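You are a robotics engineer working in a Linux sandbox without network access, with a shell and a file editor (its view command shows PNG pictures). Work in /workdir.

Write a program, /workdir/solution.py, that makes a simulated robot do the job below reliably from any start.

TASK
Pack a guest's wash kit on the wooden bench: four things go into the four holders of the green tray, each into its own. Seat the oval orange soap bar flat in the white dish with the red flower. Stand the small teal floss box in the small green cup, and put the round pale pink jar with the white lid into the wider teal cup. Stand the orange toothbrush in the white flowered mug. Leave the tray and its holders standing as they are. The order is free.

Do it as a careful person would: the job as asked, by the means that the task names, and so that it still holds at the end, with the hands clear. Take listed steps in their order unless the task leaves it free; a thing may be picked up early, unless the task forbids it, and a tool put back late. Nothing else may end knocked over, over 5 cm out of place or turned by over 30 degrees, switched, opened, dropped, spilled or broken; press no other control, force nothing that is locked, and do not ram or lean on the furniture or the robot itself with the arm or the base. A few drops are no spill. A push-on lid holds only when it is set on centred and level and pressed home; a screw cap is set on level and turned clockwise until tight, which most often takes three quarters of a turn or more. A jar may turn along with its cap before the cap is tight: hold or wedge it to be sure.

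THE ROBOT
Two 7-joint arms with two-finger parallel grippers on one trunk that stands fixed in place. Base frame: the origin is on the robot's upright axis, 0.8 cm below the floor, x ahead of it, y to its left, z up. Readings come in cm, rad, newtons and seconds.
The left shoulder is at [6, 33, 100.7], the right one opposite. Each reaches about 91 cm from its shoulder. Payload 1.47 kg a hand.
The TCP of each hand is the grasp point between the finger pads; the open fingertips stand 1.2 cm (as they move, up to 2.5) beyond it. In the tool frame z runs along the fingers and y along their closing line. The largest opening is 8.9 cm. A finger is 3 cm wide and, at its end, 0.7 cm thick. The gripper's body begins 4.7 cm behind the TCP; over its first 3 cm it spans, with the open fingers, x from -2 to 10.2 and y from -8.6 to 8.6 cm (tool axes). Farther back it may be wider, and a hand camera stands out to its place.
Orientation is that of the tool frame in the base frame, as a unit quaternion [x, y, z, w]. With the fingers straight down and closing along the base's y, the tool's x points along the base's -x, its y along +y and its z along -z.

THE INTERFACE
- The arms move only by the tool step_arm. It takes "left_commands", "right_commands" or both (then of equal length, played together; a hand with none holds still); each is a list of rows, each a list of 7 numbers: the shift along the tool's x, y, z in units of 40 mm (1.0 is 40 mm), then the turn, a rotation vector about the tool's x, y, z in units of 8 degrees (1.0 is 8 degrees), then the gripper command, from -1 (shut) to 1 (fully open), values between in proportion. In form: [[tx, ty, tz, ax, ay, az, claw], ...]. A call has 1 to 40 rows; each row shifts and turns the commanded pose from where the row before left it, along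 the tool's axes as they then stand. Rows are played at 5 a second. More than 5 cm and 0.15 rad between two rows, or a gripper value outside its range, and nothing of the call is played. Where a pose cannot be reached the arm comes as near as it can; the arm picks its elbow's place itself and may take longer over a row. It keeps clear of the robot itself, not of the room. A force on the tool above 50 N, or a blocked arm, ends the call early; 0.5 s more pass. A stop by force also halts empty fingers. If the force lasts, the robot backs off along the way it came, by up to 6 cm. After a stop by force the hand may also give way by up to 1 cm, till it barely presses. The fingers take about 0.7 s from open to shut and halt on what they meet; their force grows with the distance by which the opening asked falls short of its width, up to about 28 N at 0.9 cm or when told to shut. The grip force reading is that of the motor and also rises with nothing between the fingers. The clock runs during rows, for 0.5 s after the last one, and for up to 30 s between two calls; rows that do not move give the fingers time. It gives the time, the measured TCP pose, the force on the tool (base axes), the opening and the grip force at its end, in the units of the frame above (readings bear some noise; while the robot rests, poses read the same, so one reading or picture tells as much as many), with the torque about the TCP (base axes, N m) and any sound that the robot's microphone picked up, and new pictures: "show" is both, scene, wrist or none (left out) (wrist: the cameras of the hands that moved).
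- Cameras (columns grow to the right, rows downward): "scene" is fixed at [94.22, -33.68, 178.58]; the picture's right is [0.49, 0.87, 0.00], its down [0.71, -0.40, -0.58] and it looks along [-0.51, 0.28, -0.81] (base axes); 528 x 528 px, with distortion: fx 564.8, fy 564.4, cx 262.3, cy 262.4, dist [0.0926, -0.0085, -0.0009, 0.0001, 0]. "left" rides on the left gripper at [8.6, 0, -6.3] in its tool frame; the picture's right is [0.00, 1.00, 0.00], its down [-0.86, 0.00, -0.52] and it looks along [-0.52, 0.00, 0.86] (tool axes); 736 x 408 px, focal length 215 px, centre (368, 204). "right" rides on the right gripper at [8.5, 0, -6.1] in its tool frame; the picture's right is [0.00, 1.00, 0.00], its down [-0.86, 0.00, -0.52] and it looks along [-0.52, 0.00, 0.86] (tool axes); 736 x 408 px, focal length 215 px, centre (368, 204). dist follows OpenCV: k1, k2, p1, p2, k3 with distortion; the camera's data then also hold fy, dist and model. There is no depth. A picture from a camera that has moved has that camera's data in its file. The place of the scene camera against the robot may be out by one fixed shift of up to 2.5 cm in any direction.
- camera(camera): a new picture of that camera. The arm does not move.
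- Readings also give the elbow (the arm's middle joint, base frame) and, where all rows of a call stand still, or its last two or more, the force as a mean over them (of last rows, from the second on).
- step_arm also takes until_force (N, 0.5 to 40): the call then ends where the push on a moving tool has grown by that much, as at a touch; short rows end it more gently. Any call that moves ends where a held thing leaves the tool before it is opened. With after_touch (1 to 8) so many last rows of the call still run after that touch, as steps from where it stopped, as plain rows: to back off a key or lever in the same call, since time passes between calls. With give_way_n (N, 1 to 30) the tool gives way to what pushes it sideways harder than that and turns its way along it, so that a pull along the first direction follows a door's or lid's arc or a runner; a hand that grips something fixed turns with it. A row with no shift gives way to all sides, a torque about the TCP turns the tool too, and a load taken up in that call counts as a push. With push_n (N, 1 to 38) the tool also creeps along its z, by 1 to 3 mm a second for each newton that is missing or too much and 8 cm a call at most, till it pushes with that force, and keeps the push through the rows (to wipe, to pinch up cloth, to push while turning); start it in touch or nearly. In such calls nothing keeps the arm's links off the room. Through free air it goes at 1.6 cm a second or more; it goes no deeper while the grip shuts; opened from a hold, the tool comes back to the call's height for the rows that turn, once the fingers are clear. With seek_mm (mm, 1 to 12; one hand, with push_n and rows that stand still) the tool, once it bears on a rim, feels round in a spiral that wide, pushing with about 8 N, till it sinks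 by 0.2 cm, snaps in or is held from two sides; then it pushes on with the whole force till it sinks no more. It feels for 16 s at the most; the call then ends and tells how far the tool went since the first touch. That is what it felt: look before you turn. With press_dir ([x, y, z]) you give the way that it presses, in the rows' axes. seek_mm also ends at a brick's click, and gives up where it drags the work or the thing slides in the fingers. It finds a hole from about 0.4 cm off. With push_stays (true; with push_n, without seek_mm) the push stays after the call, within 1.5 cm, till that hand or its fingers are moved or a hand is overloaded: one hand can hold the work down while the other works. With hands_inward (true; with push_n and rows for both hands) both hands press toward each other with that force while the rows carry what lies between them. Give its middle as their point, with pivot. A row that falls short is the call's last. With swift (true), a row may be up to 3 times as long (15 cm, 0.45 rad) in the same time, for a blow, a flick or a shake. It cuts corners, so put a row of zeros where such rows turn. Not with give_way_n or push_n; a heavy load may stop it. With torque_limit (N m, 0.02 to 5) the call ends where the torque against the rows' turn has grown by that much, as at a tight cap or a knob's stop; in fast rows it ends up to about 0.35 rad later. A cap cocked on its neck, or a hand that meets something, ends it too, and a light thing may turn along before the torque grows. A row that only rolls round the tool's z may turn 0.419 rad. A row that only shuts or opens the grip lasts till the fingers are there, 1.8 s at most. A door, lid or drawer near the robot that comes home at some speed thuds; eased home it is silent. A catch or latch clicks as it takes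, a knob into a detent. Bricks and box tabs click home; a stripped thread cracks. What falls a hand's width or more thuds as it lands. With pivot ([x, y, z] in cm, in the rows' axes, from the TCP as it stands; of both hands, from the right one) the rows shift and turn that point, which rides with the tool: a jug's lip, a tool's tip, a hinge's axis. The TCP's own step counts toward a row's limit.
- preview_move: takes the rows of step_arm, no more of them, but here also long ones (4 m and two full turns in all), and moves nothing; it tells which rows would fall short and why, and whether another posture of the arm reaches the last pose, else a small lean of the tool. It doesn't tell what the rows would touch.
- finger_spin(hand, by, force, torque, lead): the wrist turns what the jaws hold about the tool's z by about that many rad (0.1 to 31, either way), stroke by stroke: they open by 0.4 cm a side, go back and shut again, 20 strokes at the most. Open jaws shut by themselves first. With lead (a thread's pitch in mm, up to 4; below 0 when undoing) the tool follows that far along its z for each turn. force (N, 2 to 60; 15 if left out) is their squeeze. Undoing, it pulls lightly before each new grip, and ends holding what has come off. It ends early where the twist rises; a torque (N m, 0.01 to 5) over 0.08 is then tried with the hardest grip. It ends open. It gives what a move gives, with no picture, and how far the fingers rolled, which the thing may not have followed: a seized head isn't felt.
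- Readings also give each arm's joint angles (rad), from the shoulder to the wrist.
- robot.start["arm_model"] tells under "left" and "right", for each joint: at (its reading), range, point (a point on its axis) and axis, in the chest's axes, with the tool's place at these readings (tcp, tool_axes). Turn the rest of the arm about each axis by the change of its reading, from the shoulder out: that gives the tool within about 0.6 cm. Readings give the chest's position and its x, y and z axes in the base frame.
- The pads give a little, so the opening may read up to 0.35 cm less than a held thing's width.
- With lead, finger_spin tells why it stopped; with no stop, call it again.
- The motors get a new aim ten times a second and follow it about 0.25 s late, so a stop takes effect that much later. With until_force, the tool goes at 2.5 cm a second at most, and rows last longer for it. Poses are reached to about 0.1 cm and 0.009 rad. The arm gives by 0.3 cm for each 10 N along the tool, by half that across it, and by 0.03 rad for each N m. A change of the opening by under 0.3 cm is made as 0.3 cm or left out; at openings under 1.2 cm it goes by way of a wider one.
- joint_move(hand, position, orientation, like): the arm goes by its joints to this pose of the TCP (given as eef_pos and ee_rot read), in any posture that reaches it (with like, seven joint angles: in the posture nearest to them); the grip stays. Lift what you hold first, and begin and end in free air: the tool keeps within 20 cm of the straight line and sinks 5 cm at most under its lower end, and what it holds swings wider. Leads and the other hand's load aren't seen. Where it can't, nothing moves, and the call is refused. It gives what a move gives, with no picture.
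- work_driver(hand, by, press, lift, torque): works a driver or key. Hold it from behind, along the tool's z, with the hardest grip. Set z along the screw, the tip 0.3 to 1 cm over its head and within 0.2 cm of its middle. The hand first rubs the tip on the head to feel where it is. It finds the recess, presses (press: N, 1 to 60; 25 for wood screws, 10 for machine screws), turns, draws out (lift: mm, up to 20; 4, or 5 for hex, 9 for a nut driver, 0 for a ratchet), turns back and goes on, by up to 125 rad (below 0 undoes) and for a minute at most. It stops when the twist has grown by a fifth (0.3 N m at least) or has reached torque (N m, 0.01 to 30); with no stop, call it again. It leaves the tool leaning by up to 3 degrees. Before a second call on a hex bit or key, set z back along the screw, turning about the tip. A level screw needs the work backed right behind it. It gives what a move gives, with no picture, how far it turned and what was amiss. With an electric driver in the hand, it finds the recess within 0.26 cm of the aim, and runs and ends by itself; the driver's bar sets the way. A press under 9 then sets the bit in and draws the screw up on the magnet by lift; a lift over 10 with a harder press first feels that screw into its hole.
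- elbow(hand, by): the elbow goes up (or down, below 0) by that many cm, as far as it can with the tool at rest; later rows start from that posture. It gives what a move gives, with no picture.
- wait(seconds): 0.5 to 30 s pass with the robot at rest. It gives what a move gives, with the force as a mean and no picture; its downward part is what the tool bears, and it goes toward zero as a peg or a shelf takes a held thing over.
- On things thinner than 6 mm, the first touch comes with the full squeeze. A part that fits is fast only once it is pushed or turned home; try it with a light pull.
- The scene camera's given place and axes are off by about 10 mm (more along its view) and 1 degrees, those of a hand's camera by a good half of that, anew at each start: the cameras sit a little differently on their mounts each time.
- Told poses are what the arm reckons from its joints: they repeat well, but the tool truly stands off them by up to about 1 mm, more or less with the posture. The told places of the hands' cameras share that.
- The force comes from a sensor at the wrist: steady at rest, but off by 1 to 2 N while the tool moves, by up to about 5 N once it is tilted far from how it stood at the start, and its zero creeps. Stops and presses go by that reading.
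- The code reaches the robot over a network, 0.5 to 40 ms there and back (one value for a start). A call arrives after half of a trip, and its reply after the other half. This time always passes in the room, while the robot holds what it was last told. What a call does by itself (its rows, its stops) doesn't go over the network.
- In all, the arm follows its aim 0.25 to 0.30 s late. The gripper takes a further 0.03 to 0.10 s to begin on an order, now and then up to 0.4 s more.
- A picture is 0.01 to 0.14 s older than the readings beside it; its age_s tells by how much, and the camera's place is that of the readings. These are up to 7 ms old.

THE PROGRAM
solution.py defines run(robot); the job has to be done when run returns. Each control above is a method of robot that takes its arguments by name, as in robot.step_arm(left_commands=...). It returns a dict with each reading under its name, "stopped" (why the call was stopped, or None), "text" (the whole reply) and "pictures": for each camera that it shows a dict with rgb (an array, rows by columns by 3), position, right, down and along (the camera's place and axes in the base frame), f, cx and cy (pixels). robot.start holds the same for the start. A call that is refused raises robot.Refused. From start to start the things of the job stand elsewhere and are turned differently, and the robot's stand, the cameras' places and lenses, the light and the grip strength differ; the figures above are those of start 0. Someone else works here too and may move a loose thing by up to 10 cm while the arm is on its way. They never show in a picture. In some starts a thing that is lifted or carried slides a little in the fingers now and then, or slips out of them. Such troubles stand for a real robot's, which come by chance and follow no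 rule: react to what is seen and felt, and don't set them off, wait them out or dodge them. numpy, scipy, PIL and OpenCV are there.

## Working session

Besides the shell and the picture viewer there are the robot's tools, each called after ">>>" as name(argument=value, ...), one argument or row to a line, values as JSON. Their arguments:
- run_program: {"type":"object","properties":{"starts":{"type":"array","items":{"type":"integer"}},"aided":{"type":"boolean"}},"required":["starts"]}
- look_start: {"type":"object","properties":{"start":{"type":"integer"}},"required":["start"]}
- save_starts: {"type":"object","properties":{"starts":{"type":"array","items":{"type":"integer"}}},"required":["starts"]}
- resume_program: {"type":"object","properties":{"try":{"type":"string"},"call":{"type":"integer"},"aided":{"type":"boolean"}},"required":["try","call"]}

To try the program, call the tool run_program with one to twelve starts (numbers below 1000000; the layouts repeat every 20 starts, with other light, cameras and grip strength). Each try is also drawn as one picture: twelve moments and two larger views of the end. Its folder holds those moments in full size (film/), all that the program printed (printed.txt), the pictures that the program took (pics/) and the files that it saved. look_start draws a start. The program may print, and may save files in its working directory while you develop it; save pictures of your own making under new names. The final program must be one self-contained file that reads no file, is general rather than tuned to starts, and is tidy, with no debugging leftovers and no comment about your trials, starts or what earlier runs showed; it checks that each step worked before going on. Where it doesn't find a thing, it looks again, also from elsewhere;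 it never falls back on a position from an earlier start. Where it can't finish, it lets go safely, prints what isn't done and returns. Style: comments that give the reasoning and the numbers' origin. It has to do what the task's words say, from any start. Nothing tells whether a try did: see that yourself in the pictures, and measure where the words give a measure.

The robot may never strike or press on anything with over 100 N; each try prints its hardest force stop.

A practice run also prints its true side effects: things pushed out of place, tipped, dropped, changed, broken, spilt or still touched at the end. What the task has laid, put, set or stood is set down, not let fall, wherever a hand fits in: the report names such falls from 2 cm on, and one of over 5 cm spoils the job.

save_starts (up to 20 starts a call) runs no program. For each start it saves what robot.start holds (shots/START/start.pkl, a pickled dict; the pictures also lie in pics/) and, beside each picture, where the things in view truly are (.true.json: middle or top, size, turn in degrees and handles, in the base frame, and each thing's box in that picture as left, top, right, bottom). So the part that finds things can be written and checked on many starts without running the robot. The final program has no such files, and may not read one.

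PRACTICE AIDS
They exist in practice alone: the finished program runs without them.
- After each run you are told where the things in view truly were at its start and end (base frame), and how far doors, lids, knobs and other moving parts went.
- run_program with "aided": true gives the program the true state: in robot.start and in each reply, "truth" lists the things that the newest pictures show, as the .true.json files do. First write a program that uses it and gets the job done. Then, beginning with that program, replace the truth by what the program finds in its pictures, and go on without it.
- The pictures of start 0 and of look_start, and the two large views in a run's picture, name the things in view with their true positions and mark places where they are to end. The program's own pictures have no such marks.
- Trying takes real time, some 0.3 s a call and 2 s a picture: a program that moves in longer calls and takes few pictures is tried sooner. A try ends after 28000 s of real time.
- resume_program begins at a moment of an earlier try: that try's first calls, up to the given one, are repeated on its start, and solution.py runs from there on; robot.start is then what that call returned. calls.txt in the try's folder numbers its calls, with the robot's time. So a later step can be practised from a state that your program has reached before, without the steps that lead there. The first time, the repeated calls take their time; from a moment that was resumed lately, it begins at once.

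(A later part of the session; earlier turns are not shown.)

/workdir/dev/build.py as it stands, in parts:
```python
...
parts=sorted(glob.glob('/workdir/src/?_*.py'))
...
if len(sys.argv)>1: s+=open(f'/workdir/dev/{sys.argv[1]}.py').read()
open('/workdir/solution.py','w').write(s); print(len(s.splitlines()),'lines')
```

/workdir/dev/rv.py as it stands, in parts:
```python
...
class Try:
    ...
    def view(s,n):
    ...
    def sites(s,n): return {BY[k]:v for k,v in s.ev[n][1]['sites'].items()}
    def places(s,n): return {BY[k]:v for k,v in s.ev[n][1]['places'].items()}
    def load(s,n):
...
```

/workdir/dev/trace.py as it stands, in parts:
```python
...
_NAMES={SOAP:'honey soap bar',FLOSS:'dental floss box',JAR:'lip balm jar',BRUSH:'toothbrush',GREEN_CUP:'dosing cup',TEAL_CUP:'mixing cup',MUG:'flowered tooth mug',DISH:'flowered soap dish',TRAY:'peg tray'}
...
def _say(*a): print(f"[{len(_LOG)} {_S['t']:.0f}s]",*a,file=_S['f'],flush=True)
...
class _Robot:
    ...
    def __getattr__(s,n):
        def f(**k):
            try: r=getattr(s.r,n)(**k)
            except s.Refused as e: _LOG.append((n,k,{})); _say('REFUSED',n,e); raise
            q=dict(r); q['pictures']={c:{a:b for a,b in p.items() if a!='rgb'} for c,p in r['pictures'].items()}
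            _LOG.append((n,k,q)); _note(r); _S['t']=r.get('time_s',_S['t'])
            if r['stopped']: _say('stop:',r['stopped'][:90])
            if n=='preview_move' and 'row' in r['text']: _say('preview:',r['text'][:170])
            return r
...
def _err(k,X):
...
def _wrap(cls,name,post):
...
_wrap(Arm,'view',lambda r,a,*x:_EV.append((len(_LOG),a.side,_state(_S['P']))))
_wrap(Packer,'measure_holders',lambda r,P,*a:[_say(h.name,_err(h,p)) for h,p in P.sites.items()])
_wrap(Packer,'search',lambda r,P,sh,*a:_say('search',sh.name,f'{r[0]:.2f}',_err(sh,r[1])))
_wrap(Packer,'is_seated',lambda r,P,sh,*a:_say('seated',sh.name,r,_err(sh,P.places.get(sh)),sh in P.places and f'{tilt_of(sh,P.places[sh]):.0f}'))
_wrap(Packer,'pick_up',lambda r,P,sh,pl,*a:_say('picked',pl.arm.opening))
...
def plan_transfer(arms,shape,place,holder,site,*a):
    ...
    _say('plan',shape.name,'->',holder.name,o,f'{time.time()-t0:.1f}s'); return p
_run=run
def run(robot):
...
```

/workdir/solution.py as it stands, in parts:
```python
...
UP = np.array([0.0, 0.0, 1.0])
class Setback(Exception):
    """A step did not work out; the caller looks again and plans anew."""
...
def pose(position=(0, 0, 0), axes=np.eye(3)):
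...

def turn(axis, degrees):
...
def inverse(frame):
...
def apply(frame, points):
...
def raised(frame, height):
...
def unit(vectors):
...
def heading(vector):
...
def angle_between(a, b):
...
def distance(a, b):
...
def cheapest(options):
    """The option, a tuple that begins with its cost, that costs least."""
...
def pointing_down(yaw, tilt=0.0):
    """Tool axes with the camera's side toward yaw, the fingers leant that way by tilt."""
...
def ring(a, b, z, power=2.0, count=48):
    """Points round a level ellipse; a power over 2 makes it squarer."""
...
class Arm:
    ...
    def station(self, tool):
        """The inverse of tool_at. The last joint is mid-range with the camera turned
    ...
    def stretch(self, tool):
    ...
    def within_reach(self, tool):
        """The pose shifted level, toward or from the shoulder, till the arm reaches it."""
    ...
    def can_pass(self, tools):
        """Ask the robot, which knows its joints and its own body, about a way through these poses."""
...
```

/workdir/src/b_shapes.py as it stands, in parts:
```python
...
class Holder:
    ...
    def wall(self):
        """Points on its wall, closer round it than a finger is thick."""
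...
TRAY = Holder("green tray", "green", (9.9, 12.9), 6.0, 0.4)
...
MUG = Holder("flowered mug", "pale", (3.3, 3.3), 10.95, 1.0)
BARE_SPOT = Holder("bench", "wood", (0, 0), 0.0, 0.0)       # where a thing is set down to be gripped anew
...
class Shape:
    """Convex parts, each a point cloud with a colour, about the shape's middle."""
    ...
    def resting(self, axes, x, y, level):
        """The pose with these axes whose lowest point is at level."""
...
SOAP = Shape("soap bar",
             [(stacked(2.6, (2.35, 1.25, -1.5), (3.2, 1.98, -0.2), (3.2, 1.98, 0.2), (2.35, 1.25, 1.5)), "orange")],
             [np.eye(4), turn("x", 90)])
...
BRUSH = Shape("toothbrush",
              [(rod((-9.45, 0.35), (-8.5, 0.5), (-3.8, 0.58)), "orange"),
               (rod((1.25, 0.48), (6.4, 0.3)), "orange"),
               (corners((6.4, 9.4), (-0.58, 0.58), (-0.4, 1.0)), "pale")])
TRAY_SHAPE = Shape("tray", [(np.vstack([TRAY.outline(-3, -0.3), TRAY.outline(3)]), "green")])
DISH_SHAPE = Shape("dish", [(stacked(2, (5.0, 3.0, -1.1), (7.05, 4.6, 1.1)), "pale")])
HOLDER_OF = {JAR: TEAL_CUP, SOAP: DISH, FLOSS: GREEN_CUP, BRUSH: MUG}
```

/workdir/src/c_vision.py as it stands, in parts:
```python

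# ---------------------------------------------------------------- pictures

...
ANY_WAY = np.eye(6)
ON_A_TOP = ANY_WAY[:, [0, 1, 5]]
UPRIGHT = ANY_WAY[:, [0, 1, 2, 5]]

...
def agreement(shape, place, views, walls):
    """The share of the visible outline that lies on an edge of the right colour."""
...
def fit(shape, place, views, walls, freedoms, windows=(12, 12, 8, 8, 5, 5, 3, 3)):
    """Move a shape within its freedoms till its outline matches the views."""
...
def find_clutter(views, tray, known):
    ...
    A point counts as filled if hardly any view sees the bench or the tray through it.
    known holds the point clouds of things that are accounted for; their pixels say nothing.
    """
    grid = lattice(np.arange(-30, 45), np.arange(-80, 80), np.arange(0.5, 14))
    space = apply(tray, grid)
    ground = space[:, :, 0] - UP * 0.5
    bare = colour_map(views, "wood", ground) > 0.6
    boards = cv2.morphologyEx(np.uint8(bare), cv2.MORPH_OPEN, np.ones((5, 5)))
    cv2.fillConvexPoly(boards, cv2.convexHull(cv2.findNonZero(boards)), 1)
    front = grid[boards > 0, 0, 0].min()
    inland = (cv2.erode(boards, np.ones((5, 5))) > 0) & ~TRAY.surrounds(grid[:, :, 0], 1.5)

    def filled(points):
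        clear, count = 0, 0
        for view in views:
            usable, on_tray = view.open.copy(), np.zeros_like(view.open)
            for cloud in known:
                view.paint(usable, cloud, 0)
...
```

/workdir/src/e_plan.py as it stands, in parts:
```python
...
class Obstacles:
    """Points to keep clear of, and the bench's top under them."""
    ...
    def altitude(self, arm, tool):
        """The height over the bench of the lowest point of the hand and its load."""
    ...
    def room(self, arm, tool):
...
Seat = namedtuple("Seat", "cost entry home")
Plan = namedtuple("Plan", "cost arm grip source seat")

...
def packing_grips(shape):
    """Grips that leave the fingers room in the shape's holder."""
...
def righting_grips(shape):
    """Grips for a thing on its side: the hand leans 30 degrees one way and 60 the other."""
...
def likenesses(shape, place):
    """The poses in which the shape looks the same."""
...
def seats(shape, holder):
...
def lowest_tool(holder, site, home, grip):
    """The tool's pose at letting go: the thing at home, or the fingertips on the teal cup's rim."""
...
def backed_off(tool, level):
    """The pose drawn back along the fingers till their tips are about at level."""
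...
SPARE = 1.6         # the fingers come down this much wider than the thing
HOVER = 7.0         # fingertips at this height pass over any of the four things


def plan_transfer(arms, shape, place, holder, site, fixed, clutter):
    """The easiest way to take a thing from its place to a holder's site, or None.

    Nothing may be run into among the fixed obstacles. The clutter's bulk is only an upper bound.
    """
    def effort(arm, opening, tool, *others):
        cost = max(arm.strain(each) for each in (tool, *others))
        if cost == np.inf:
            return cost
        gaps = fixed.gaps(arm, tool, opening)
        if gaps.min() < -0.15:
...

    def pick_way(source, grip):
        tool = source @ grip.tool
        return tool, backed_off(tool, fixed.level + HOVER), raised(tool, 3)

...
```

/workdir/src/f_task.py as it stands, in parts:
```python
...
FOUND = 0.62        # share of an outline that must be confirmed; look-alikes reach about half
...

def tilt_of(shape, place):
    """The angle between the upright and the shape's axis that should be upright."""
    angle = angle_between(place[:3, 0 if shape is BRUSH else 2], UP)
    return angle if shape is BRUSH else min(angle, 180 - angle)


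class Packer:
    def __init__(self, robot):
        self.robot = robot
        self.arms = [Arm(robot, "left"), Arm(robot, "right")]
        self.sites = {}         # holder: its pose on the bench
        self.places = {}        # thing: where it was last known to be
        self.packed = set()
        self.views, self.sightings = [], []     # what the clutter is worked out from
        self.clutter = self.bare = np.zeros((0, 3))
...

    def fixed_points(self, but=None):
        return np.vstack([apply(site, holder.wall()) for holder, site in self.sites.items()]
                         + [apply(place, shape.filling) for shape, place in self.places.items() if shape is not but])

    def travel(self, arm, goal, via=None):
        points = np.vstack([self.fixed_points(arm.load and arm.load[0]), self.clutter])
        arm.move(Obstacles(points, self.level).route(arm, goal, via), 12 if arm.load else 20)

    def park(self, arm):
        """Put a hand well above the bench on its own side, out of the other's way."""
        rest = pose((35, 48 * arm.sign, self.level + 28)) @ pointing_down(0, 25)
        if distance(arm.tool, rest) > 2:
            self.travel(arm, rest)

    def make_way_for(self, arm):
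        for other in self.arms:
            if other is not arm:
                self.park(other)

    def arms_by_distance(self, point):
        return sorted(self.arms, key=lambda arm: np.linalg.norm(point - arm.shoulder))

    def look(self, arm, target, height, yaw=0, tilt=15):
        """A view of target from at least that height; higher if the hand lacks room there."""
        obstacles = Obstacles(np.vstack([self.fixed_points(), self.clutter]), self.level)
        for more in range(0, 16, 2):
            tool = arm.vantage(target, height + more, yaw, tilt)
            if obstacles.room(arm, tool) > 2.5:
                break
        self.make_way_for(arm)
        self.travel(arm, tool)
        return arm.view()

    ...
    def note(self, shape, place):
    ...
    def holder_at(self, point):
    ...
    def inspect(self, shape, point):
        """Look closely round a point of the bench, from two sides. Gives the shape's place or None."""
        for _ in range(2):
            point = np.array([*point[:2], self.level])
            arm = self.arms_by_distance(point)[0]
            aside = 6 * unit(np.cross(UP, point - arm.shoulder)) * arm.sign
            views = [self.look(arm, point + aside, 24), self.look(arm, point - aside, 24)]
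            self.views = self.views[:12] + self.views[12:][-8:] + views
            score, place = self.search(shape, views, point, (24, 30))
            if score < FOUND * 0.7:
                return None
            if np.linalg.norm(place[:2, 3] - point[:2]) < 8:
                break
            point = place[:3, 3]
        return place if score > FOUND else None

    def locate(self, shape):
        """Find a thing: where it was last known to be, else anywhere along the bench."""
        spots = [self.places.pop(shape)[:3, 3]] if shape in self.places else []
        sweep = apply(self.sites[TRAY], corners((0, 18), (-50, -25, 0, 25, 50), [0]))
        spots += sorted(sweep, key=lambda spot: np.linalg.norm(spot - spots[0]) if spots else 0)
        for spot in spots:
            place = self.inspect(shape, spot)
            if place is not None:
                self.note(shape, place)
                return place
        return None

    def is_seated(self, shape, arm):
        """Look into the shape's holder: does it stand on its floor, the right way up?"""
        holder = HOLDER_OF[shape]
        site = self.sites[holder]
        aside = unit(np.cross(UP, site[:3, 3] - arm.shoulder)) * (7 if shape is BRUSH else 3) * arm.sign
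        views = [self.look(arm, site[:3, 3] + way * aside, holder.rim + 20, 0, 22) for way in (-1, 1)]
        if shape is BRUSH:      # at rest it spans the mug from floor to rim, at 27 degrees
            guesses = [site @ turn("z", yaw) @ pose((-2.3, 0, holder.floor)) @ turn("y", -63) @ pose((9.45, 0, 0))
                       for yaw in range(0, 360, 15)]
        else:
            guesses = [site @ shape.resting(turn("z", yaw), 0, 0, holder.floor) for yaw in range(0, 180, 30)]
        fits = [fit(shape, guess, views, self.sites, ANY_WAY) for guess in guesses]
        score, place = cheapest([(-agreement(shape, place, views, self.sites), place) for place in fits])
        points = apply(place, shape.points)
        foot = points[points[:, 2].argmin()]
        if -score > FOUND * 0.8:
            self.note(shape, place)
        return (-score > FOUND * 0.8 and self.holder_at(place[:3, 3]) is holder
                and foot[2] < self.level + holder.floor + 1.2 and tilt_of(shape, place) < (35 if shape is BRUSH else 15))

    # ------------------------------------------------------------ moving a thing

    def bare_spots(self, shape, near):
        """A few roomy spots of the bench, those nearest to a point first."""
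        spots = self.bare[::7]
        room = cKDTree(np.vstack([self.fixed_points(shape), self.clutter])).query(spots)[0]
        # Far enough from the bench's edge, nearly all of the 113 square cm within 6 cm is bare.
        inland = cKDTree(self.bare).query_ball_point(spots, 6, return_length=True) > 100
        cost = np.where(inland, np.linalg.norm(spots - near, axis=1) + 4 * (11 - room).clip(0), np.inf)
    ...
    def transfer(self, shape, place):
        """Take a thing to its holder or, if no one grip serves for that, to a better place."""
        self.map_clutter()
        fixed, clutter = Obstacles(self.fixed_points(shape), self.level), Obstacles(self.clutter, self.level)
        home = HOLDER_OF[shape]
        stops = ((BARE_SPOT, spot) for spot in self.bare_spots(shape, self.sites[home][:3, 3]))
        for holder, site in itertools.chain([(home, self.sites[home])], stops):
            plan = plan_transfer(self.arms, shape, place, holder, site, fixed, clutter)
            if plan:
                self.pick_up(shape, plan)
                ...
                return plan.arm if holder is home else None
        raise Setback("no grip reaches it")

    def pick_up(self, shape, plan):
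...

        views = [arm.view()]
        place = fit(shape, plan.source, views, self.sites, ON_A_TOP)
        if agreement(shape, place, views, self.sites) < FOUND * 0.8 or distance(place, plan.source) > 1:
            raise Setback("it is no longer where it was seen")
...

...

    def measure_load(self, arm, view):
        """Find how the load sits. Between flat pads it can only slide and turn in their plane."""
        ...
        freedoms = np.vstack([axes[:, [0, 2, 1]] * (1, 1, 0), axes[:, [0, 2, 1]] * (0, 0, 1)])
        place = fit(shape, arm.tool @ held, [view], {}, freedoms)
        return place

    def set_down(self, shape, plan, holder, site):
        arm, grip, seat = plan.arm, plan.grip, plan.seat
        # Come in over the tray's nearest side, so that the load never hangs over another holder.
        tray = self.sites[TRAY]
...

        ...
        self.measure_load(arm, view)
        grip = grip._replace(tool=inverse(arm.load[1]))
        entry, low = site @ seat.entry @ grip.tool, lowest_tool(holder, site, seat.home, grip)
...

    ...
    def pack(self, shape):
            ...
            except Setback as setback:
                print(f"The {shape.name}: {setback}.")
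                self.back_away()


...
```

```bash
cd /workdir && cat > dev/replay.py <<'E'
from rv import *
import importlib.util
class Done(BaseException): pass
class Replay:
    class Refused(Exception): pass
    def __init__(s,T,stop):
        s.T=T; s.n=0; s.stop=stop; s.start=dict(T.start,pictures={})
        for c in ('scene','left','right'):
            s.start['pictures'][c]=dict(json.load(open(f'{T.dir}/pics/000_{c}.json')),rgb=cv2.imread(f'{T.dir}/pics/000_{c}.png')[...,::-1])
    def __getattr__(s,name):
        def f(**k):
            s.n+=1
            if s.n>s.stop: raise Done
            n,_,r=s.T.L[s.n-1]; assert n==name,(s.n,n,name); r=dict(r)
            r['pictures']={c:dict(p,rgb=cv2.imread(s.T.files[s.n])[...,::-1]) for c,p in r['pictures'].items()}; return r
        return f
def replay(T,stop):
    sp=importlib.util.spec_from_file_location('old',T.dir+'/solution.py'); old=importlib.util.module_from_spec(sp); sp.loader.exec_module(old)
    old._S['f']=open('/tmp/replay.txt','w')
    try: old._run(Replay(T,stop))
    except Done: pass
    return old,old._S['P']
E
python - <<'E'
s=open('src/c_vision.py').read()
s=s.replace('''    cv2.fillConvexPoly(boards, cv2.convexHull(cv2.findNonZero(boards)), 1)
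''','''    _, patches, sizes, _ = cv2.connectedComponentsWithStats(boards)
    boards *= sizes[patches, cv2.CC_STAT_AREA] > 400       # smaller patches are glints on the floor
    cv2.fillConvexPoly(boards, cv2.convexHull(cv2.findNonZero(boards)), 1)
''')
s=s.replace('''UPRIGHT = ANY_WAY''','''SHIFTING = ANY_WAY[:, [0, 1]]
UPRIGHT = ANY_WAY''')
open('src/c_vision.py','w').write(s)

s=open('src/b_shapes.py').read()
s=s.replace('TRAY_SHAPE = Shape(','STEM = Shape("stem", BRUSH.parts[:2])       # looks the same however the brush is rolled\nTRAY_SHAPE = Shape(')
open('src/b_shapes.py','w').write(s)

s=open('src/e_plan.py').read()
s=s.replace('"cost arm grip source seat"','"cost arm grip source seat way"')
s=s.replace('''def plan_transfer(arms, shape, place, holder, site, fixed, clutter):
    """The easiest way to take a thing from its place to a holder's site, or None.
''','''def transfer_plans(arms, shape, place, holder, site, fixed, clutter):
    """Ways to take a thing from its place to a holder's site, the easiest first.
''')
s=s[:s.index('    def pick_way')]+'''    def picks(arm, grip):
        for source in likenesses(shape, place):
            tool = source @ grip.tool
            way = [backed_off(tool, fixed.level + HOVER), tool, raised(tool, LIFT)]
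            yield effort(arm, grip.width + SPARE, tool, *way), source, way

    def endings(arm, grip):
        for seat in seats(shape, holder):
            way = [site @ seat.entry @ grip.tool, lowest_tool(holder, site, seat.home, grip)]
            yield seat.cost + effort(arm, grip.width + 0.5, way[1], way[0]), seat, way

    def best_few(options):
        return sorted((option for option in options if option[0] < np.inf), key=lambda option: option[0])[:2]

    plans = []
    grips = packing_grips(shape) + (righting_grips(shape) if holder is BARE_SPOT and shape is not BRUSH else [])
    for arm, grip in itertools.product(arms, grips):
        firsts = best_few(picks(arm, grip))
        for first, last in itertools.product(firsts, best_few(endings(arm, grip)) if firsts else []):
            plans.append(Plan(grip.cost + first[0] + last[0], arm, grip, first[1], last[1], first[2] + last[2]))
    return sorted(plans, key=lambda plan: plan.cost)[:24]
'''
s=s.replace("HOVER = 7.0 ","LIFT = 2.5          # a load is carried no higher than need be, so that a fall does no harm\nHOVER = 7.0 ")
open('src/e_plan.py','w').write(s)

s=open('src/f_task.py').read()
def swap(a,b,new):
    global s
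    i=s.index(a); j=s.index(b,i); s=s[:i]+new+s[j:]
swap('def tilt_of','class Packer','')
swap('    def fixed_points','    def travel','''    def fixed_points(self, but=None):
        clouds = [apply(site, holder.wall()) for holder, site in self.sites.items()]
        for shape, place in self.places.items():
            if shape is not but:
                clouds.append(apply(place, shape.filling))
                if shape is BRUSH and self.holder_at(place[:3, 3]) is MUG:      # it may roll round the rim
                    clouds += [apply(self.sites[MUG], ring(r, r, z)) for r, z in ((4.5, 14), (7, 18), (5, 19), (2, 19))]
        return np.vstack(clouds)

''')
swap('    def park','    def make_way_for','''    def park(self, arm):
        """Put a hand well above the bench on its own side, out of the other's way, with the tray in view."""
        spot = self.sites[TRAY][:3, 3] + (-14, 38 * arm.sign, 24)
        rest = arm.within_reach(pose(spot) @ turn("x", -35 * arm.sign) @ pointing_down(0, 35))
        if distance(arm.tool, rest) > 4:
            self.travel(arm, rest)

    def partner(self, arm):
        return self.arms[arm is self.arms[0]]

''')
swap('    def make_way_for','    def arms_by_distance','')
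s=s.replace('self.make_way_for(arm)','self.park(self.partner(arm))')
s=s.replace("aside = 6 * unit(","aside = 8 * unit(")
s=s.replace("self.places.pop(shape)[:3, 3]","self.places[shape][:3, 3]")
swap('    def is_seated','    # ------------------------------------------------------------ moving','''    def is_seated(self, shape, arm):
        """Look into the shape's holder: does it stand on its floor, the right way up?"""
        holder = HOLDER_OF[shape]
        site = self.sites[holder]
        apart, height = (9, 36) if shape is BRUSH else (8, 26) if shape is SOAP else (3, 27)
        aside = unit(np.cross(UP, site[:3, 3] - arm.shoulder)) * apart * arm.sign
        views = [self.look(arm, site[:3, 3] + way * aside, height, 0, 22) for way in (-1, 1)]
        if shape is BRUSH:      # at rest it spans the mug from floor to rim, at about 25 degrees
            model, freedoms = STEM, ANY_WAY
            guesses = [site @ turn("z", yaw) @ pose((-2, 0, holder.floor)) @ turn("y", -65) @ pose((9.45, 0, 0))
                       for yaw in range(0, 360, 15)]
        else:
            model, freedoms = shape, UPRIGHT
            guesses = [site @ shape.resting(turn("z", yaw), 0, 0, holder.floor) for yaw in range(0, 180, 30)]
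        fits = [fit(model, guess, views, self.sites, freedoms) for guess in guesses]
        doubt, place = cheapest([(1 - agreement(model, place, views, self.sites), place) for place in fits])
        self.last = 1 - doubt, place
        if 1 - doubt < FOUND or abs(place[2, 3] - guesses[0][2, 3]) > 1.2 or distance(place, site) > 11.5:
            return False
        self.note(shape, place)
        return True

''')
swap("            plan = plan_transfer(",'        raise Setback("no grip','''            for plan in transfer_plans(self.arms, shape, place, holder, site, fixed, clutter):
                self.park(self.partner(plan.arm))
                if plan.arm.can_pass(plan.way):
                    self.pick_up(shape, plan)
                    self.set_down(shape, plan, holder, site)
                    return plan.arm if holder is home else None
''')
s=s.replace("place = fit(shape, plan.source, views, self.sites, ON_A_TOP)","place = fit(shape, plan.source, views, self.sites, SHIFTING)").replace("distance(place, plan.source) > 1:","distance(place, plan.source) > 0.7:")
s=s.replace("def measure_load(self, arm, view):","def measure_load(self, arm, views):").replace("arm.tool @ held, [view], {}","arm.tool @ held, views, {}")
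swap("        # Come in over the tray","        grip = grip._replace",'''        entry, tray = site @ seat.entry @ grip.tool, self.sites[TRAY]
        here, there = apply(inverse(tray), [arm.tool[:3, 3], entry[:3, 3]])
        if holder is not BARE_SPOT and abs(here[1]) > TRAY.half_axes[1]:
            # Stay low up to the tray's side and come in from there, so that the load
            # never hangs over another holder, nor high up by the bench's edge.
            sideways = np.sign(here[1]) * (TRAY.half_axes[1] + 7) - there[1]
            gate = pose(tray[:3, 1] * sideways) @ entry
            obstacles = Obstacles(np.vstack([self.fixed_points(shape), self.clutter]), self.level)
            low = raised(gate, LIFT - obstacles.altitude(arm, gate))
            self.travel(arm, arm.within_reach(low if obstacles.room(arm, low) > 1.5 else gate))
        self.travel(arm, entry)

        self.measure_load(arm, [arm.view(), self.partner(arm).view()])
''')
s=s.replace('''                print(f"The {shape.name}: {setback}.")
''','''                print(f"The {shape.name}: {setback}.")
''')
open('src/f_task.py','w').write(s)

s=open('dev/trace.py').read()
i=s.index("_wrap(Packer,'is_seated'"); j=s.index("_run=run")
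s=s[:i]+'''_wrap(Packer,'is_seated',lambda r,P,sh,*a:_say('seated',sh.name,r,f'{P.last[0]:.2f}',_err(sh,P.last[1])))
_wrap(Packer,'measure_load',lambda r,P,a,*x:_say('load belief',_err(a.load[0],a.tool@a.load[1]),'fit',_err(a.load[0],r)))
_pick=Packer.pick_up
def _pick_up(P,shape,p):
    m=p.arm; o=f'{m.side} {p.cost:.1f} w{p.grip.width:.1f}'
    for t in (p.way[1],p.way[-1]): o+=f' ({m.station(t)[5]-heading(t[:3,3]-m.shoulder):.0f},{np.degrees(np.arcsin(t[2,0])):.0f},{m.stretch(t):.0f})'
    _say('plan',shape.name,'to',p.way[-1][:2,3],o); _pick(P,shape,p); _say('picked',m.opening,m.readings[m.side+'_finger_force'])
Packer.pick_up=_pick_up
def _inhand(r,a,*x):
    t=a.load and _T.get(_NAMES[a.load[0]])
    if t:
        d=apply(inverse(a.tool),t['centre'])-a.load[1][:3,3]; X=a.tool@a.load[1]
        tilt=90-angle_between(X[:3,0],UP) if a.load[0] is BRUSH else angle_between(X[:3,2],UP)
        if np.linalg.norm(d)>0.4 or abs(abs(tilt)-t['tilt'])>3: _say('SLID',a.load[0].name,d,'tilt',t['tilt'],f'vs {tilt:.0f} w',a.opening)
_wrap(Arm,'play',_inhand)
'''+s[j:]
s=s.replace("""            if r['stopped']: _say('stop:',r['stopped'][:90])
            if n=='preview_move' and 'row' in r['text']:""","""            if r['stopped'] and 'as much as was asked' not in r['stopped']: _say('stop:',r['stopped'][:90])
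            if n=='preview_move' and 'every row' not in r['text']:""")
s=s.replace("[_say(h.name,_err(h,p)) for h,p in P.sites.items()]","_say('holders',*[f\"{h.name} {p[:2,3]-_T[_NAMES[h]]['centre'][:2] if _T else p[:2,3]}\" for h,p in P.sites.items()])")
open('dev/trace.py','w').write(s)
E
python dev/build.py trace && python -c "import solution"
```

```text
1265 lines
```

>>> run_program(
  starts=[3,4,5,6,10,15],
  aided=true,
)

```text
start 3: the program ran to its end; ended at 318 s after 182 calls; force stops 0; side effects: none; picture: runs/008_start3/film.png
truly, at the start (base frame, cm): dental floss box middle [68.2, -22.4, 89.2], turned -165.0 degrees; dosing cup top [55.8, -4.6, 87.7], turned -91.0 degrees; honey soap bar middle [76.9, 31.4, 88.3], turned -40.0 degrees; flower dish top [56.9, 7.8, 87.8], turned -1.0 degrees; lip balm jar middle [55.6, 25.9, 88.7], turned -91.0 degrees; mixing cup middle [66.9, 8.8, 90.8], turned -91.0 degrees; toothbrush middle [54.5, -34.6, 87.6], turned 148.0 degrees; rose mug top [65.8, -4.7, 87.8], turned -91.0 degrees; lip balm jar lid middle [55.6, 25.9, 90.2], turned -91.0 degrees; flowered soap dish middle [56.9, 7.8, 88.4], turned -1.0 degrees; dosing cup middle [55.8, -4.6, 90.3], turned -91.0 degrees; peg tray middle [61.4, 2.8, 89.8], turned -91.0 degrees
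truly, at the end (base frame, cm): dental floss box middle [55.7, -4.4, 90.1], turned -135.0 degrees; dosing cup top [55.8, -4.4, 87.7], turned -89.0 degrees; honey soap bar middle [57.1, 7.7, 89.3], turned -92.0 degrees; flower dish top [56.9, 7.8, 87.8], turned -1.0 degrees; mixing cup middle [67.0, 9.1, 90.8], turned -91.0 degrees; toothbrush middle [67.0, -6.0, 96.8], turned -44.0 degrees; rose mug top [65.8, -4.7, 87.8], turned -91.0 degrees; toothbrush middle [56.4, 51.1, 87.4], turned -91.0 degrees; dosing cup middle [55.8, -4.4, 90.3], turned -89.0 degrees; flowered tooth mug middle [65.8, -4.7, 92.5], turned -91.0 degrees; flowered soap dish middle [56.9, 7.8, 88.4], turned -1.0 degrees; lip balm jar lid middle [67.0, 9.1, 91.1], turned -82.0 degrees; comb middle [82.0, 44.6, 87.0], turned -96.0 degrees; open tin of wood wax middle [77.9, 59.2, 87.9], turned -91.0 degrees; wax spatula middle [83.1, -30.9, 87.0], turned -95.0 degrees; blush brush middle [86.9, -38.9, 88.2], turned -85.0 degrees
truly, parts that move: left bench top drawer slides from 0 (shut) to 343 (open) mm: 0 at the start, 0 to 0 on the way, 0 at the end; battery tester bay spring contact slides from 0 (shut) to 3 (open) mm: -0 at the start, -0 to -0 on the way, -0 at the end; battery tester switch turns from -7 (shut) to 7 (open) degrees: -7 at the start, -7 to -7 on the way, -7 at the end; wax warmer dial turns from 0 (shut) to 180 (open) degrees: 0 at the start, 0 to 0 on the way, 0 at the end

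start 4: the program ran to its end; ended at 307 s after 180 calls; force stops 0; side effects: none; picture: runs/008_start4/film.png
truly, at the start (base frame, cm): dental floss box middle [43.6, -18.4, 87.6], turned 95.0 degrees; dosing cup top [49.6, -8.7, 86.1], turned -92.0 degrees; honey soap bar middle [58.4, 35.4, 86.7], turned 99.0 degrees; flower dish top [51.1, 3.8, 86.2], turned -2.0 degrees; lip balm jar middle [50.3, 21.8, 87.0], turned -92.0 degrees; mixing cup middle [61.1, 4.4, 89.1], turned -92.0 degrees; toothbrush middle [49.5, -27.8, 86.0], turned 97.0 degrees; rose mug top [59.6, -9.1, 86.2], turned -92.0 degrees; dosing cup middle [49.6, -8.7, 88.6], turned -92.0 degrees; flowered tooth mug middle [59.6, -9.1, 90.8], turned -92.0 degrees; lip balm jar lid middle [50.3, 21.8, 88.5], turned -92.0 degrees; peg tray middle [55.4, -1.4, 88.2], turned -92.0 degrees; flowered soap dish middle [51.1, 3.8, 86.7], turned -2.0 degrees
truly, at the end (base frame, cm): dental floss box middle [49.4, -8.7, 88.5], turned 45.0 degrees; honey soap bar middle [51.1, 3.7, 87.7], turned 87.0 degrees; flower dish top [51.1, 3.8, 86.2], turned -2.0 degrees; mixing cup middle [61.1, 4.3, 89.1], turned -93.0 degrees; toothbrush middle [61.1, -8.4, 95.1], turned 31.0 degrees; toothbrush middle [51.9, 47.0, 85.7], turned -92.0 degrees; dosing cup middle [49.5, -8.7, 88.6], turned -92.0 degrees; flowered tooth mug middle [59.6, -9.1, 90.8], turned -92.0 degrees; flowered soap dish middle [51.1, 3.8, 86.7], turned -2.0 degrees; wax spatula middle [76.0, -35.8, 85.3], turned -96.0 degrees; lip balm jar lid middle [61.1, 4.3, 89.4], turned -112.0 degrees; comb middle [77.3, 39.7, 85.4], turned -97.0 degrees; open tin of wood wax middle [73.6, 54.4, 86.3], turned -92.0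 degrees; blush brush middle [79.6, -43.9, 86.5], turned -87.0 degrees; rinsing beaker middle [77.6, -21.3, 90.2], turned -92.0 degrees
truly, parts that move: left bench top drawer slides from 0 (shut) to 343 (open) mm: 0 at the start, 0 to 0 on the way, 0 at the end; battery tester switch turns from -7 (shut) to 7 (open) degrees: -7 at the start, -7 to -7 on the way, -7 at the end; battery tester bay spring contact slides from 0 (shut) to 3 (open) mm: -0 at the start, -0 to -0 on the way, -0 at the end

start 5: the program ran to its end; ended at 311 s after 182 calls; force stops 0; side effects: none; picture: runs/008_start5/film.png
truly, at the start (base frame, cm): dental floss box middle [61.5, -28.1, 88.9], turned -23.0 degrees; dosing cup top [50.9, -5.3, 87.4], turned -94.0 degrees; honey soap bar middle [64.9, 34.7, 88.0], turned 56.0 degrees; flower dish top [52.7, 7.1, 87.5], turned -4.0 degrees; lip balm jar middle [52.3, 25.2, 88.4], turned -94.0 degrees; mixing cup middle [62.8, 7.5, 90.4], turned -94.0 degrees; toothbrush middle [53.4, -47.4, 87.3], turned -139.0 degrees; rose mug top [60.9, -5.9, 87.5], turned -94.0 degrees; lip balm jar lid middle [52.3, 25.2, 89.9], turned -94.0 degrees; flowered soap dish middle [52.7, 7.1, 88.1], turned -4.0 degrees; dosing cup middle [50.9, -5.3, 89.9], turned -94.0 degrees; peg tray middle [56.9, 1.8, 89.5], turned -94.0 degrees; flowered tooth mug middle [60.9, -5.9, 92.2], turned -94.0 degrees
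truly, at the end (base frame, cm): dental floss box middle [51.0, -5.3, 89.9], turned 45.0 degrees; honey soap bar middle [52.8, 7.3, 89.0], turned 85.0 degrees; flower dish top [52.7, 7.1, 87.5], turned -4.0 degrees; mixing cup middle [62.7, 7.5, 90.4], turned -94.0 degrees; toothbrush middle [61.7, -7.4, 96.5], turned -61.0 degrees; rose mug top [60.9, -5.9, 87.5], turned -94.0 degrees; toothbrush middle [54.4, 50.3, 87.1], turned -94.0 degrees; dosing cup middle [51.0, -5.2, 89.9], turned -94.0 degrees; flowered tooth mug middle [60.9, -5.9, 92.2], turned -94.0 degrees; flowered soap dish middle [52.7, 7.1, 88.1], turned -4.0 degrees; wax spatula middle [76.8, -33.0, 86.7], turned -98.0 degrees; blush brush middle [80.2, -41.1, 87.9], turned -89.0 degrees; lip balm jar lid middle [62.7, 7.5, 90.8], turned -112.0 degrees; comb middle [79.7, 42.5, 86.7], turned -99.0 degrees; open tin of wood wax middle [76.4, 57.2, 87.6], turned -94.0 degrees; powder brush middle [79.8, -49.3, 87.9], turned -89.0 degrees
truly, parts that move: left bench top drawer slides from 0 (shut) to 343 (open) mm: 0 at the start, 0 to 0 on the way, 0 at the end; battery tester switch turns from -7 (shut) to 7 (open) degrees: -7 at the start, -7 to -7 on the way, -7 at the end; battery tester bay spring contact slides from 0 (shut) to 3 (open) mm: -0 at the start, -0 to -0 on the way, -0 at the end; wax warmer dial turns from 0 (shut) to 180 (open) degrees: 0 at the start, 0 to 0 on the way, 0 at the end; brush washer button button slides from 0 (shut) to 3 (open) mm: -0 at the start, -0 to -0 on the way, -0 at the end; ultrasonic cleaner start button slides from 0 (shut) to 3 (open) mm: -0 at the start, -0 to -0 on the way, -0 at the end; ultraviolet steriliser start button slides from 0 (shut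) to 3 (open) mm: -0 at the start, -0 to -0 on the way, -0 at the end

start 6: the program ran to its end; ended at 307 s after 182 calls; force stops 0; side effects: none; picture: runs/008_start6/film.png
truly, at the start (base frame, cm): dental floss box middle [52.5, -39.7, 87.5], turned 177.0 degrees; dosing cup top [56.3, -6.1, 86.0], turned -94.0 degrees; honey soap bar middle [84.7, 13.3, 86.6], turned -113.0 degrees; flower dish top [58.1, 6.3, 86.1], turned -4.0 degrees; lip balm jar middle [57.9, 24.4, 87.0], turned -94.0 degrees; mixing cup middle [68.2, 6.6, 89.1], turned -94.0 degrees; toothbrush middle [69.2, -22.8, 85.9], turned 12.0 degrees; rose mug top [66.3, -6.8, 86.1], turned -94.0 degrees; lip balm jar lid middle [57.9, 24.4, 88.5], turned -94.0 degrees; flowered soap dish middle [58.1, 6.3, 86.7], turned -4.0 degrees; dosing cup middle [56.3, -6.1, 88.6], turned -94.0 degrees; peg tray middle [62.3, 1.0, 88.1], turned -94.0 degrees
truly, at the end (base frame, cm): dental floss box middle [56.3, -6.0, 88.5], turned -135.0 degrees; dosing cup top [56.3, -6.0, 86.0], turned -94.0 degrees; honey soap bar middle [58.1, 6.2, 87.6], turned -94.0 degrees; flower dish top [58.1, 6.3, 86.1], turned -4.0 degrees; mixing cup middle [68.1, 6.6, 89.1], turned -94.0 degrees; toothbrush middle [67.9, -6.7, 95.1], turned 0.0 degrees; rose mug top [66.2, -6.8, 86.1], turned -94.0 degrees; toothbrush middle [60.1, 49.5, 85.7], turned -94.0 degrees; dosing cup middle [56.3, -6.0, 88.6], turned -94.0 degrees; flowered tooth mug middle [66.2, -6.8, 90.8], turned -94.0 degrees; flowered soap dish middle [58.1, 6.3, 86.7], turned -4.0 degrees; wax spatula middle [81.9, -33.9, 85.3], turned -98.0 degrees; blush brush middle [85.3, -42.1, 86.5], turned -89.0 degrees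; lip balm jar lid middle [68.1, 6.6, 89.4], turned -81.0 degrees; powder brush middle [84.9, -50.2, 86.5], turned -89.0 degrees; comb middle [85.3, 41.5, 85.3], turned -99.0 degrees
truly, parts that move: left bench top drawer slides from 0 (shut) to 343 (open) mm: 0 at the start, 0 to 0 on the way, 0 at the end; battery tester switch turns from -7 (shut) to 7 (open) degrees: -7 at the start, -7 to -7 on the way, -7 at the end; battery tester bay spring contact slides from 0 (shut) to 3 (open) mm: -0 at the start, -0 to -0 on the way, -0 at the end; right bench top drawer slides from 0 (shut) to 343 (open) mm: 0 at the start, 0 to 0 on the way, 0 at the end; wax warmer dial turns from 0 (shut) to 180 (open) degrees: 0 at the start, 0 to 0 on the way, 0 at the end; brush washer button button slides from 0 (shut) to 3 (open) mm: -0 at the start, -0 to -0 on the way, -0 at the end; ultraviolet steriliser start button slides from 0 (shut) to 3 (open) mm: -0 at the start, -0 to -0 on the way, -0 at the end

start 10: the program ran to its end; ended at 359 s after 201 calls; force stops 0; side effects: none; picture: runs/008_start10/film.png
truly, at the start (base frame, cm): dental floss box middle [29.3, -34.6, 87.8], turned 43.0 degrees; dosing cup top [31.7, -5.5, 86.3], turned -91.0 degrees; honey soap bar middle [39.4, 44.8, 86.9], turned 16.0 degrees; flower dish top [33.0, 6.9, 86.4], turned -1.0 degrees; lip balm jar middle [32.0, 25.0, 87.3], turned -91.0 degrees; mixing cup middle [43.1, 7.7, 89.4], turned -91.0 degrees; toothbrush middle [43.5, -49.7, 86.2], turned 3.0 degrees; rose mug top [41.7, -5.8, 86.4], turned -91.0 degrees; flowered tooth mug middle [41.7, -5.8, 91.1], turned -91.0 degrees; flowered soap dish middle [33.0, 6.9, 87.0], turned -1.0 degrees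; peg tray middle [37.4, 1.8, 88.4], turned -91.0 degrees; lip balm jar lid middle [32.0, 25.0, 88.8], turned -91.0 degrees; dosing cup middle [31.7, -5.5, 88.9], turned -91.0 degrees; measuring jug middle [58.9, -3.4, 91.5], turned -81.0 degrees; rinsing beaker middle [60.0, -17.7, 90.4], turned -91.0 degrees; battery middle [64.6, 10.7, 88.0], turned -91.0 degrees
truly, at the end (base frame, cm): dental floss box middle [31.8, -5.5, 88.8], turned 45.0 degrees; dosing cup top [31.8, -5.5, 86.3], turned -91.0 degrees; honey soap bar middle [33.1, 7.0, 87.9], turned 88.0 degrees; flower dish top [33.0, 6.9, 86.4], turned -1.0 degrees; mixing cup middle [43.2, 7.6, 89.4], turned -92.0 degrees; toothbrush middle [42.1, -7.4, 95.4], turned -75.0 degrees; rose mug top [41.7, -5.8, 86.4], turned -91.0 degrees; toothbrush middle [33.1, 50.1, 86.0], turned -91.0 degrees; dosing cup middle [31.8, -5.5, 88.9], turned -91.0 degrees; flowered tooth mug middle [41.7, -5.8, 91.1], turned -91.0 degrees; flowered soap dish middle [33.0, 6.9, 87.0], turned -1.0 degrees; comb middle [58.6, 43.3, 85.6], turned -96.0 degrees; lip balm jar lid middle [43.2, 7.6, 89.7], turned -86.0 degrees; wax spatula middle [58.6, -32.2, 85.6], turned -95.0 degrees; open tin of wood wax middle [54.7, 57.9, 86.5], turned -91.0 degrees; blush brush middle [62.4, -40.2, 86.8], turned -86.0 degrees
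truly, parts that move: left bench top drawer slides from 0 (shut) to 343 (open) mm: 0 at the start, 0 to 0 on the way, 0 at the end; battery tester bay spring contact slides from 0 (shut) to 3 (open) mm: -0 at the start, -0 to -0 on the way, -0 at the end; battery tester switch turns from -7 (shut) to 7 (open) degrees: -7 at the start, -7 to -7 on the way, -7 at the end; wax warmer dial turns from 0 (shut) to 180 (open) degrees: 0 at the start, 0 to 0 on the way, 0 at the end; brush washer button button slides from 0 (shut) to 3 (open) mm: -0 at the start, -0 to -0 on the way, -0 at the end; ultraviolet steriliser lid turns from 0 (shut) to 105 (open) degrees: -0 at the start, -0 to -0 on the way, -0 at the end; ultraviolet steriliser start button slides from 0 (shut) to 3 (open) mm: -0 at the start, -0 to -0 on the way, -0 at the end

start 15: the program ran to its end; ended at 316 s after 201 calls; force stops 0; side effects: none; picture: runs/008_start15/film.png
truly, at the start (base frame, cm): dental floss box middle [67.1, -22.7, 88.9], turned 89.0 degrees; dosing cup top [55.9, -7.8, 87.4], turned -92.0 degrees; honey soap bar middle [77.4, 11.4, 88.0], turned 120.0 degrees; flower dish top [57.3, 4.6, 87.5], turned -2.0 degrees; lip balm jar middle [56.4, 22.7, 88.3], turned -92.0 degrees; mixing cup middle [67.4, 5.3, 90.4], turned -92.0 degrees; toothbrush middle [57.9, -42.0, 87.3], turned 14.0 degrees; rose mug top [65.9, -8.2, 87.5], turned -92.0 degrees; lip balm jar lid middle [56.4, 22.7, 89.8], turned -92.0 degrees; flowered soap dish middle [57.3, 4.6, 88.1], turned -2.0 degrees; dosing cup middle [55.9, -7.8, 89.9], turned -92.0 degrees; peg tray middle [61.7, -0.5, 89.5], turned -92.0 degrees; flowered tooth mug middle [65.9, -8.2, 92.1],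 turned -92.0 degrees
truly, at the end (base frame, cm): dental floss box middle [55.9, -7.7, 89.9], turned -135.0 degrees; honey soap bar middle [78.0, 3.1, 88.0], turned 122.0 degrees; flower dish top [57.3, 4.6, 87.5], turned -2.0 degrees; mixing cup middle [67.3, 5.3, 90.4], turned -92.0 degrees; toothbrush middle [76.3, -20.2, 87.3], turned 30.0 degrees; toothbrush middle [57.8, 47.8, 87.1], turned -92.0 degrees; dosing cup middle [55.9, -7.7, 89.9], turned -92.0 degrees; flowered tooth mug middle [65.9, -8.2, 92.1], turned -92.0 degrees; flowered soap dish middle [57.3, 4.6, 88.1], turned -2.0 degrees; wax spatula middle [82.6, -34.7, 86.6], turned -96.0 degrees; lip balm jar lid middle [67.3, 5.3, 90.7], turned -81.0 degrees; comb middle [83.2, 40.8, 86.7], turned -97.0 degrees; open tin of wood wax middle [79.5, 55.4, 87.6], turned -92.0 degrees; blush brush middle [86.3, -42.8, 87.9], turned -87.0 degrees
truly, parts that move: left bench top drawer slides from 0 (shut) to 343 (open) mm: 0 at the start, 0 to 0 on the way, 0 at the end; battery tester bay spring contact slides from 0 (shut) to 3 (open) mm: -0 at the start, -0 to -0 on the way, -0 at the end; battery tester switch turns from -7 (shut) to 7 (open) degrees: -7 at the start, -7 to -7 on the way, -7 at the end
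```

```bash
cd /workdir; for s in 3 4 5 6 10; do echo == $s; grep "SLID\|stop:\|^The\|seated tooth\|False\|Not packed\|preview\|REFUSED" runs/008_start$s/out.txt | cut -c1-150; done; echo == 15; sed -n '6,60p' runs/008_start15/out.txt | cut -c1-170
```

```text
== 3
[120 214s] SLID toothbrush [ 0.09  0.11 -0.4 ] tilt 72 vs 72 w 0.8
[121 217s] SLID toothbrush [ 0.14  0.01 -0.39] tilt 72 vs 72 w 0.8
[132 238s] seated toothbrush False 0.65 [66.78 -5.48 93.67] err [-0.22  0.52 -3.13] dyaw -7 tilt 65
The toothbrush is nowhere to be seen.
Not packed: ['toothbrush']
== 4
[132 235s] seated toothbrush False 0.54 [58.37 -7.02 94.56] err [-2.73  1.38 -0.54] dyaw 70 tilt 66
The toothbrush is nowhere to be seen.
Not packed: ['toothbrush']
== 5
[95 173s] SLID floss box [-0.06 -0.01  0.65] tilt 0 vs 0 w 1.79
[98 174s] SLID floss box [-0.02 -0.    0.64] tilt 0 vs 0 w 1.79
[99 177s] SLID floss box [-0.03 -0.03  0.7 ] tilt 1 vs 0 w 1.79
[100 179s] SLID floss box [-0.1   0.03  0.68] tilt 1 vs 0 w 1.79
[132 234s] seated toothbrush False 0.55 [60.71 -5.04 93.6 ] err [-0.99  2.36 -2.9 ] dyaw -16 tilt 66
The toothbrush is nowhere to be seen.
Not packed: ['toothbrush']
== 6
[132 228s] seated toothbrush False 0.59 [67.84 -6.52 93.9 ] err [-0.06  0.18 -1.2 ] dyaw -5 tilt 66
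The toothbrush is nowhere to be seen.
Not packed: ['toothbrush']
== 10
The soap bar: the fingers did not close on it as planned.
[147 272s] seated toothbrush False 0.51 [41.   -4.52 93.7 ] err [-1.1   2.88 -1.7 ] dyaw 14 tilt 66
The toothbrush is nowhere to be seen.
Not packed: ['toothbrush']
== 15
[31 75s] search jar 0.92 [56.43 22.64 88.58] err [ 0.03 -0.06  0.28] dyaw -23 tilt 0
[32 75s] plan jar to [66.87  5.29] left 3.8 w5.2 (1,8,43) (24,8,59)
[40 87s] picked 5.12 25.2
[44 93s] load belief [67.22  5.32 97.91] err [0.12 0.02 0.21] dyaw 82 tilt 1 fit [67.05  5.33 97.78] err [-0.05  0.03  0.08] dyaw 82 tilt 1
[53 106s] seated jar True 0.92 [67.31  5.3  89.41] err [0.01 0.   0.21] dyaw -90 tilt 0
[57 110s] search soap bar 0.99 [77.39 11.38 88.03] err [-0.01 -0.02  0.03] dyaw 1 tilt 0
[58 110s] plan soap bar to [56.84  4.74] left 5.6 w6.4 (48,15,64) (26,15,47)
The soap bar: it is no longer where it was seen.
[66 122s] search soap bar 0.99 [77.99  3.14 88.03] err [-0.01  0.04  0.03] dyaw -0 tilt 0
[70 126s] search soap bar 1.00 [77.99  3.1  88.03] err [-0.01  0.    0.03] dyaw -0 tilt 0
The soap bar: no grip reaches it.
[74 131s] search soap bar 1.00 [78.    3.1  88.03] err [-0.    0.    0.03] dyaw 0 tilt 0
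The soap bar: no grip reaches it.
[78 137s] search soap bar 1.00 [78.01  3.09 88.03] err [ 0.01 -0.01  0.03] dyaw -0 tilt 0
The soap bar: no grip reaches it.
[82 142s] search soap bar 1.00 [78.01  3.09 88.03] err [ 0.01 -0.01  0.03] dyaw -0 tilt 0
The soap bar: no grip reaches it.
[86 148s] search soap bar 1.00 [77.98  3.09 88.03] err [-0.02 -0.01  0.03] dyaw -0 tilt 0
The soap bar: no grip reaches it.
[90 153s] search soap bar 1.00 [78.    3.09 88.03] err [-0.   -0.01  0.03] dyaw -1 tilt 0
The soap bar: no grip reaches it.
[94 158s] search soap bar 1.00 [78.01  3.1  88.03] err [0.01 0.   0.03] dyaw -0 tilt 0
The soap bar: no grip reaches it.
[99 168s] search floss box 0.98 [ 67.05 -22.71  88.93] err [-0.05 -0.01  0.03] dyaw -1 tilt 0
[100 168s] plan floss box to [55.9  -7.75] right 3.3 w1.8 (-101,0,57) (18,0,51)
[108 182s] picked 1.81 25.1
[112 190s] load belief [55.89 -7.75 97.35] err [-0.01 -0.05  0.05] dyaw 0 tilt 0 fit [55.92 -7.73 97.31] err [ 0.02 -0.03  0.01] dyaw 0 tilt 0
[121 205s] seated floss box True 0.97 [55.85 -7.65 89.96] err [-0.05  0.05  0.06] dyaw -0 tilt 1
[125 210s] search toothbrush 0.85 [ 57.78 -42.03  87.11] err [-0.12 -0.03 -0.19] dyaw -0 tilt 0
[126 210s] plan toothbrush to [66.5  -7.74] right 4.8 w0.8 (22,-8,54) (7,64,40)
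[134 224s] picked 0.8 24.3
[135 227s] stop: stopped in row 14 (right hand): the held thing left the tool; the commanded pose is now th
The toothbrush: it slipped from the fingers.
[139 233s] search toothbrush 0.64 [ 74.42 -20.85  87.11] err [-1.88 -0.65 -0.19] dyaw 2 tilt 147
[143 238s] search toothbrush 0.61 [ 76.15 -20.02  87.11] err [-0.15  0.18 -0.19] dyaw 1 tilt 147
[147 244s] search toothbrush 0.86 [ 77.15 -19.17  87.11] err [ 0.85  1.03 -0.19] dyaw 1 tilt 147
[151 248s] search toothbrush 0.56 [ 76.24 -20.03  87.11] err [-0.06  0.17 -0.19] dyaw 1 tilt 147
[155 253s] search toothbrush 0.54 [ 73.76 -21.44  87.11] err [-2.54 -1.24 -0.19] dyaw 1 tilt 147
[159 258s] search toothbrush 0.62 [ 76.19 -20.03  87.11] err [-0.11  0.17 -0.19] dyaw 1 tilt 147
[163 264s] search toothbrush 0.32 [ 68.61 -24.06  87.11] err [-7.69 -3.86 -0.19] dyaw 1 tilt 147
[167 268s] search toothbrush 0.54 [ 74.68 -20.76  87.11] err [-1.62 -0.56 -0.19] dyaw 0 tilt 147
[171 273s] search toothbrush 0.60 [ 76.53 -20.27  87.11] err [ 0.23 -0.07 -0.19] dyaw -1 tilt 147
[175 279s] search toothbrush 0.59 [ 76.24 -20.09  87.11] err [-0.06  0.11 -0.19] dyaw 0 tilt 147
[179 283s] search toothbrush 0.57 [ 76.18 -20.24  87.11] err [-0.12 -0.04 -0.19] dyaw -0 tilt 147
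[183 289s] search toothbrush 0.62 [ 76.22 -20.08  87.11] err [-0.08  0.12 -0.19] dyaw 0 tilt 147
[188 297s] search toothbrush 0.17 [72.04  2.63 87.11] err [-4.26 22.83 -0.19] dyaw -8 tilt 147
[192 302s] search toothbrush 0.31 [87.86  3.93 87.11] err [11.56 24.13 -0.19] dyaw 73 tilt 147
[196 308s] search toothbrush 0.20 [78.08 62.36 87.11] err [ 1.78 82.56 -0.19] dyaw 45 tilt 147
[200 313s] search toothbrush 0.21 [79.39 49.2  87.11] err [ 3.09 69.4  -0.19] dyaw -88 tilt 147
The toothbrush is nowhere to be seen.
Not packed: ['soap bar', 'toothbrush']
[201 316s] end
```

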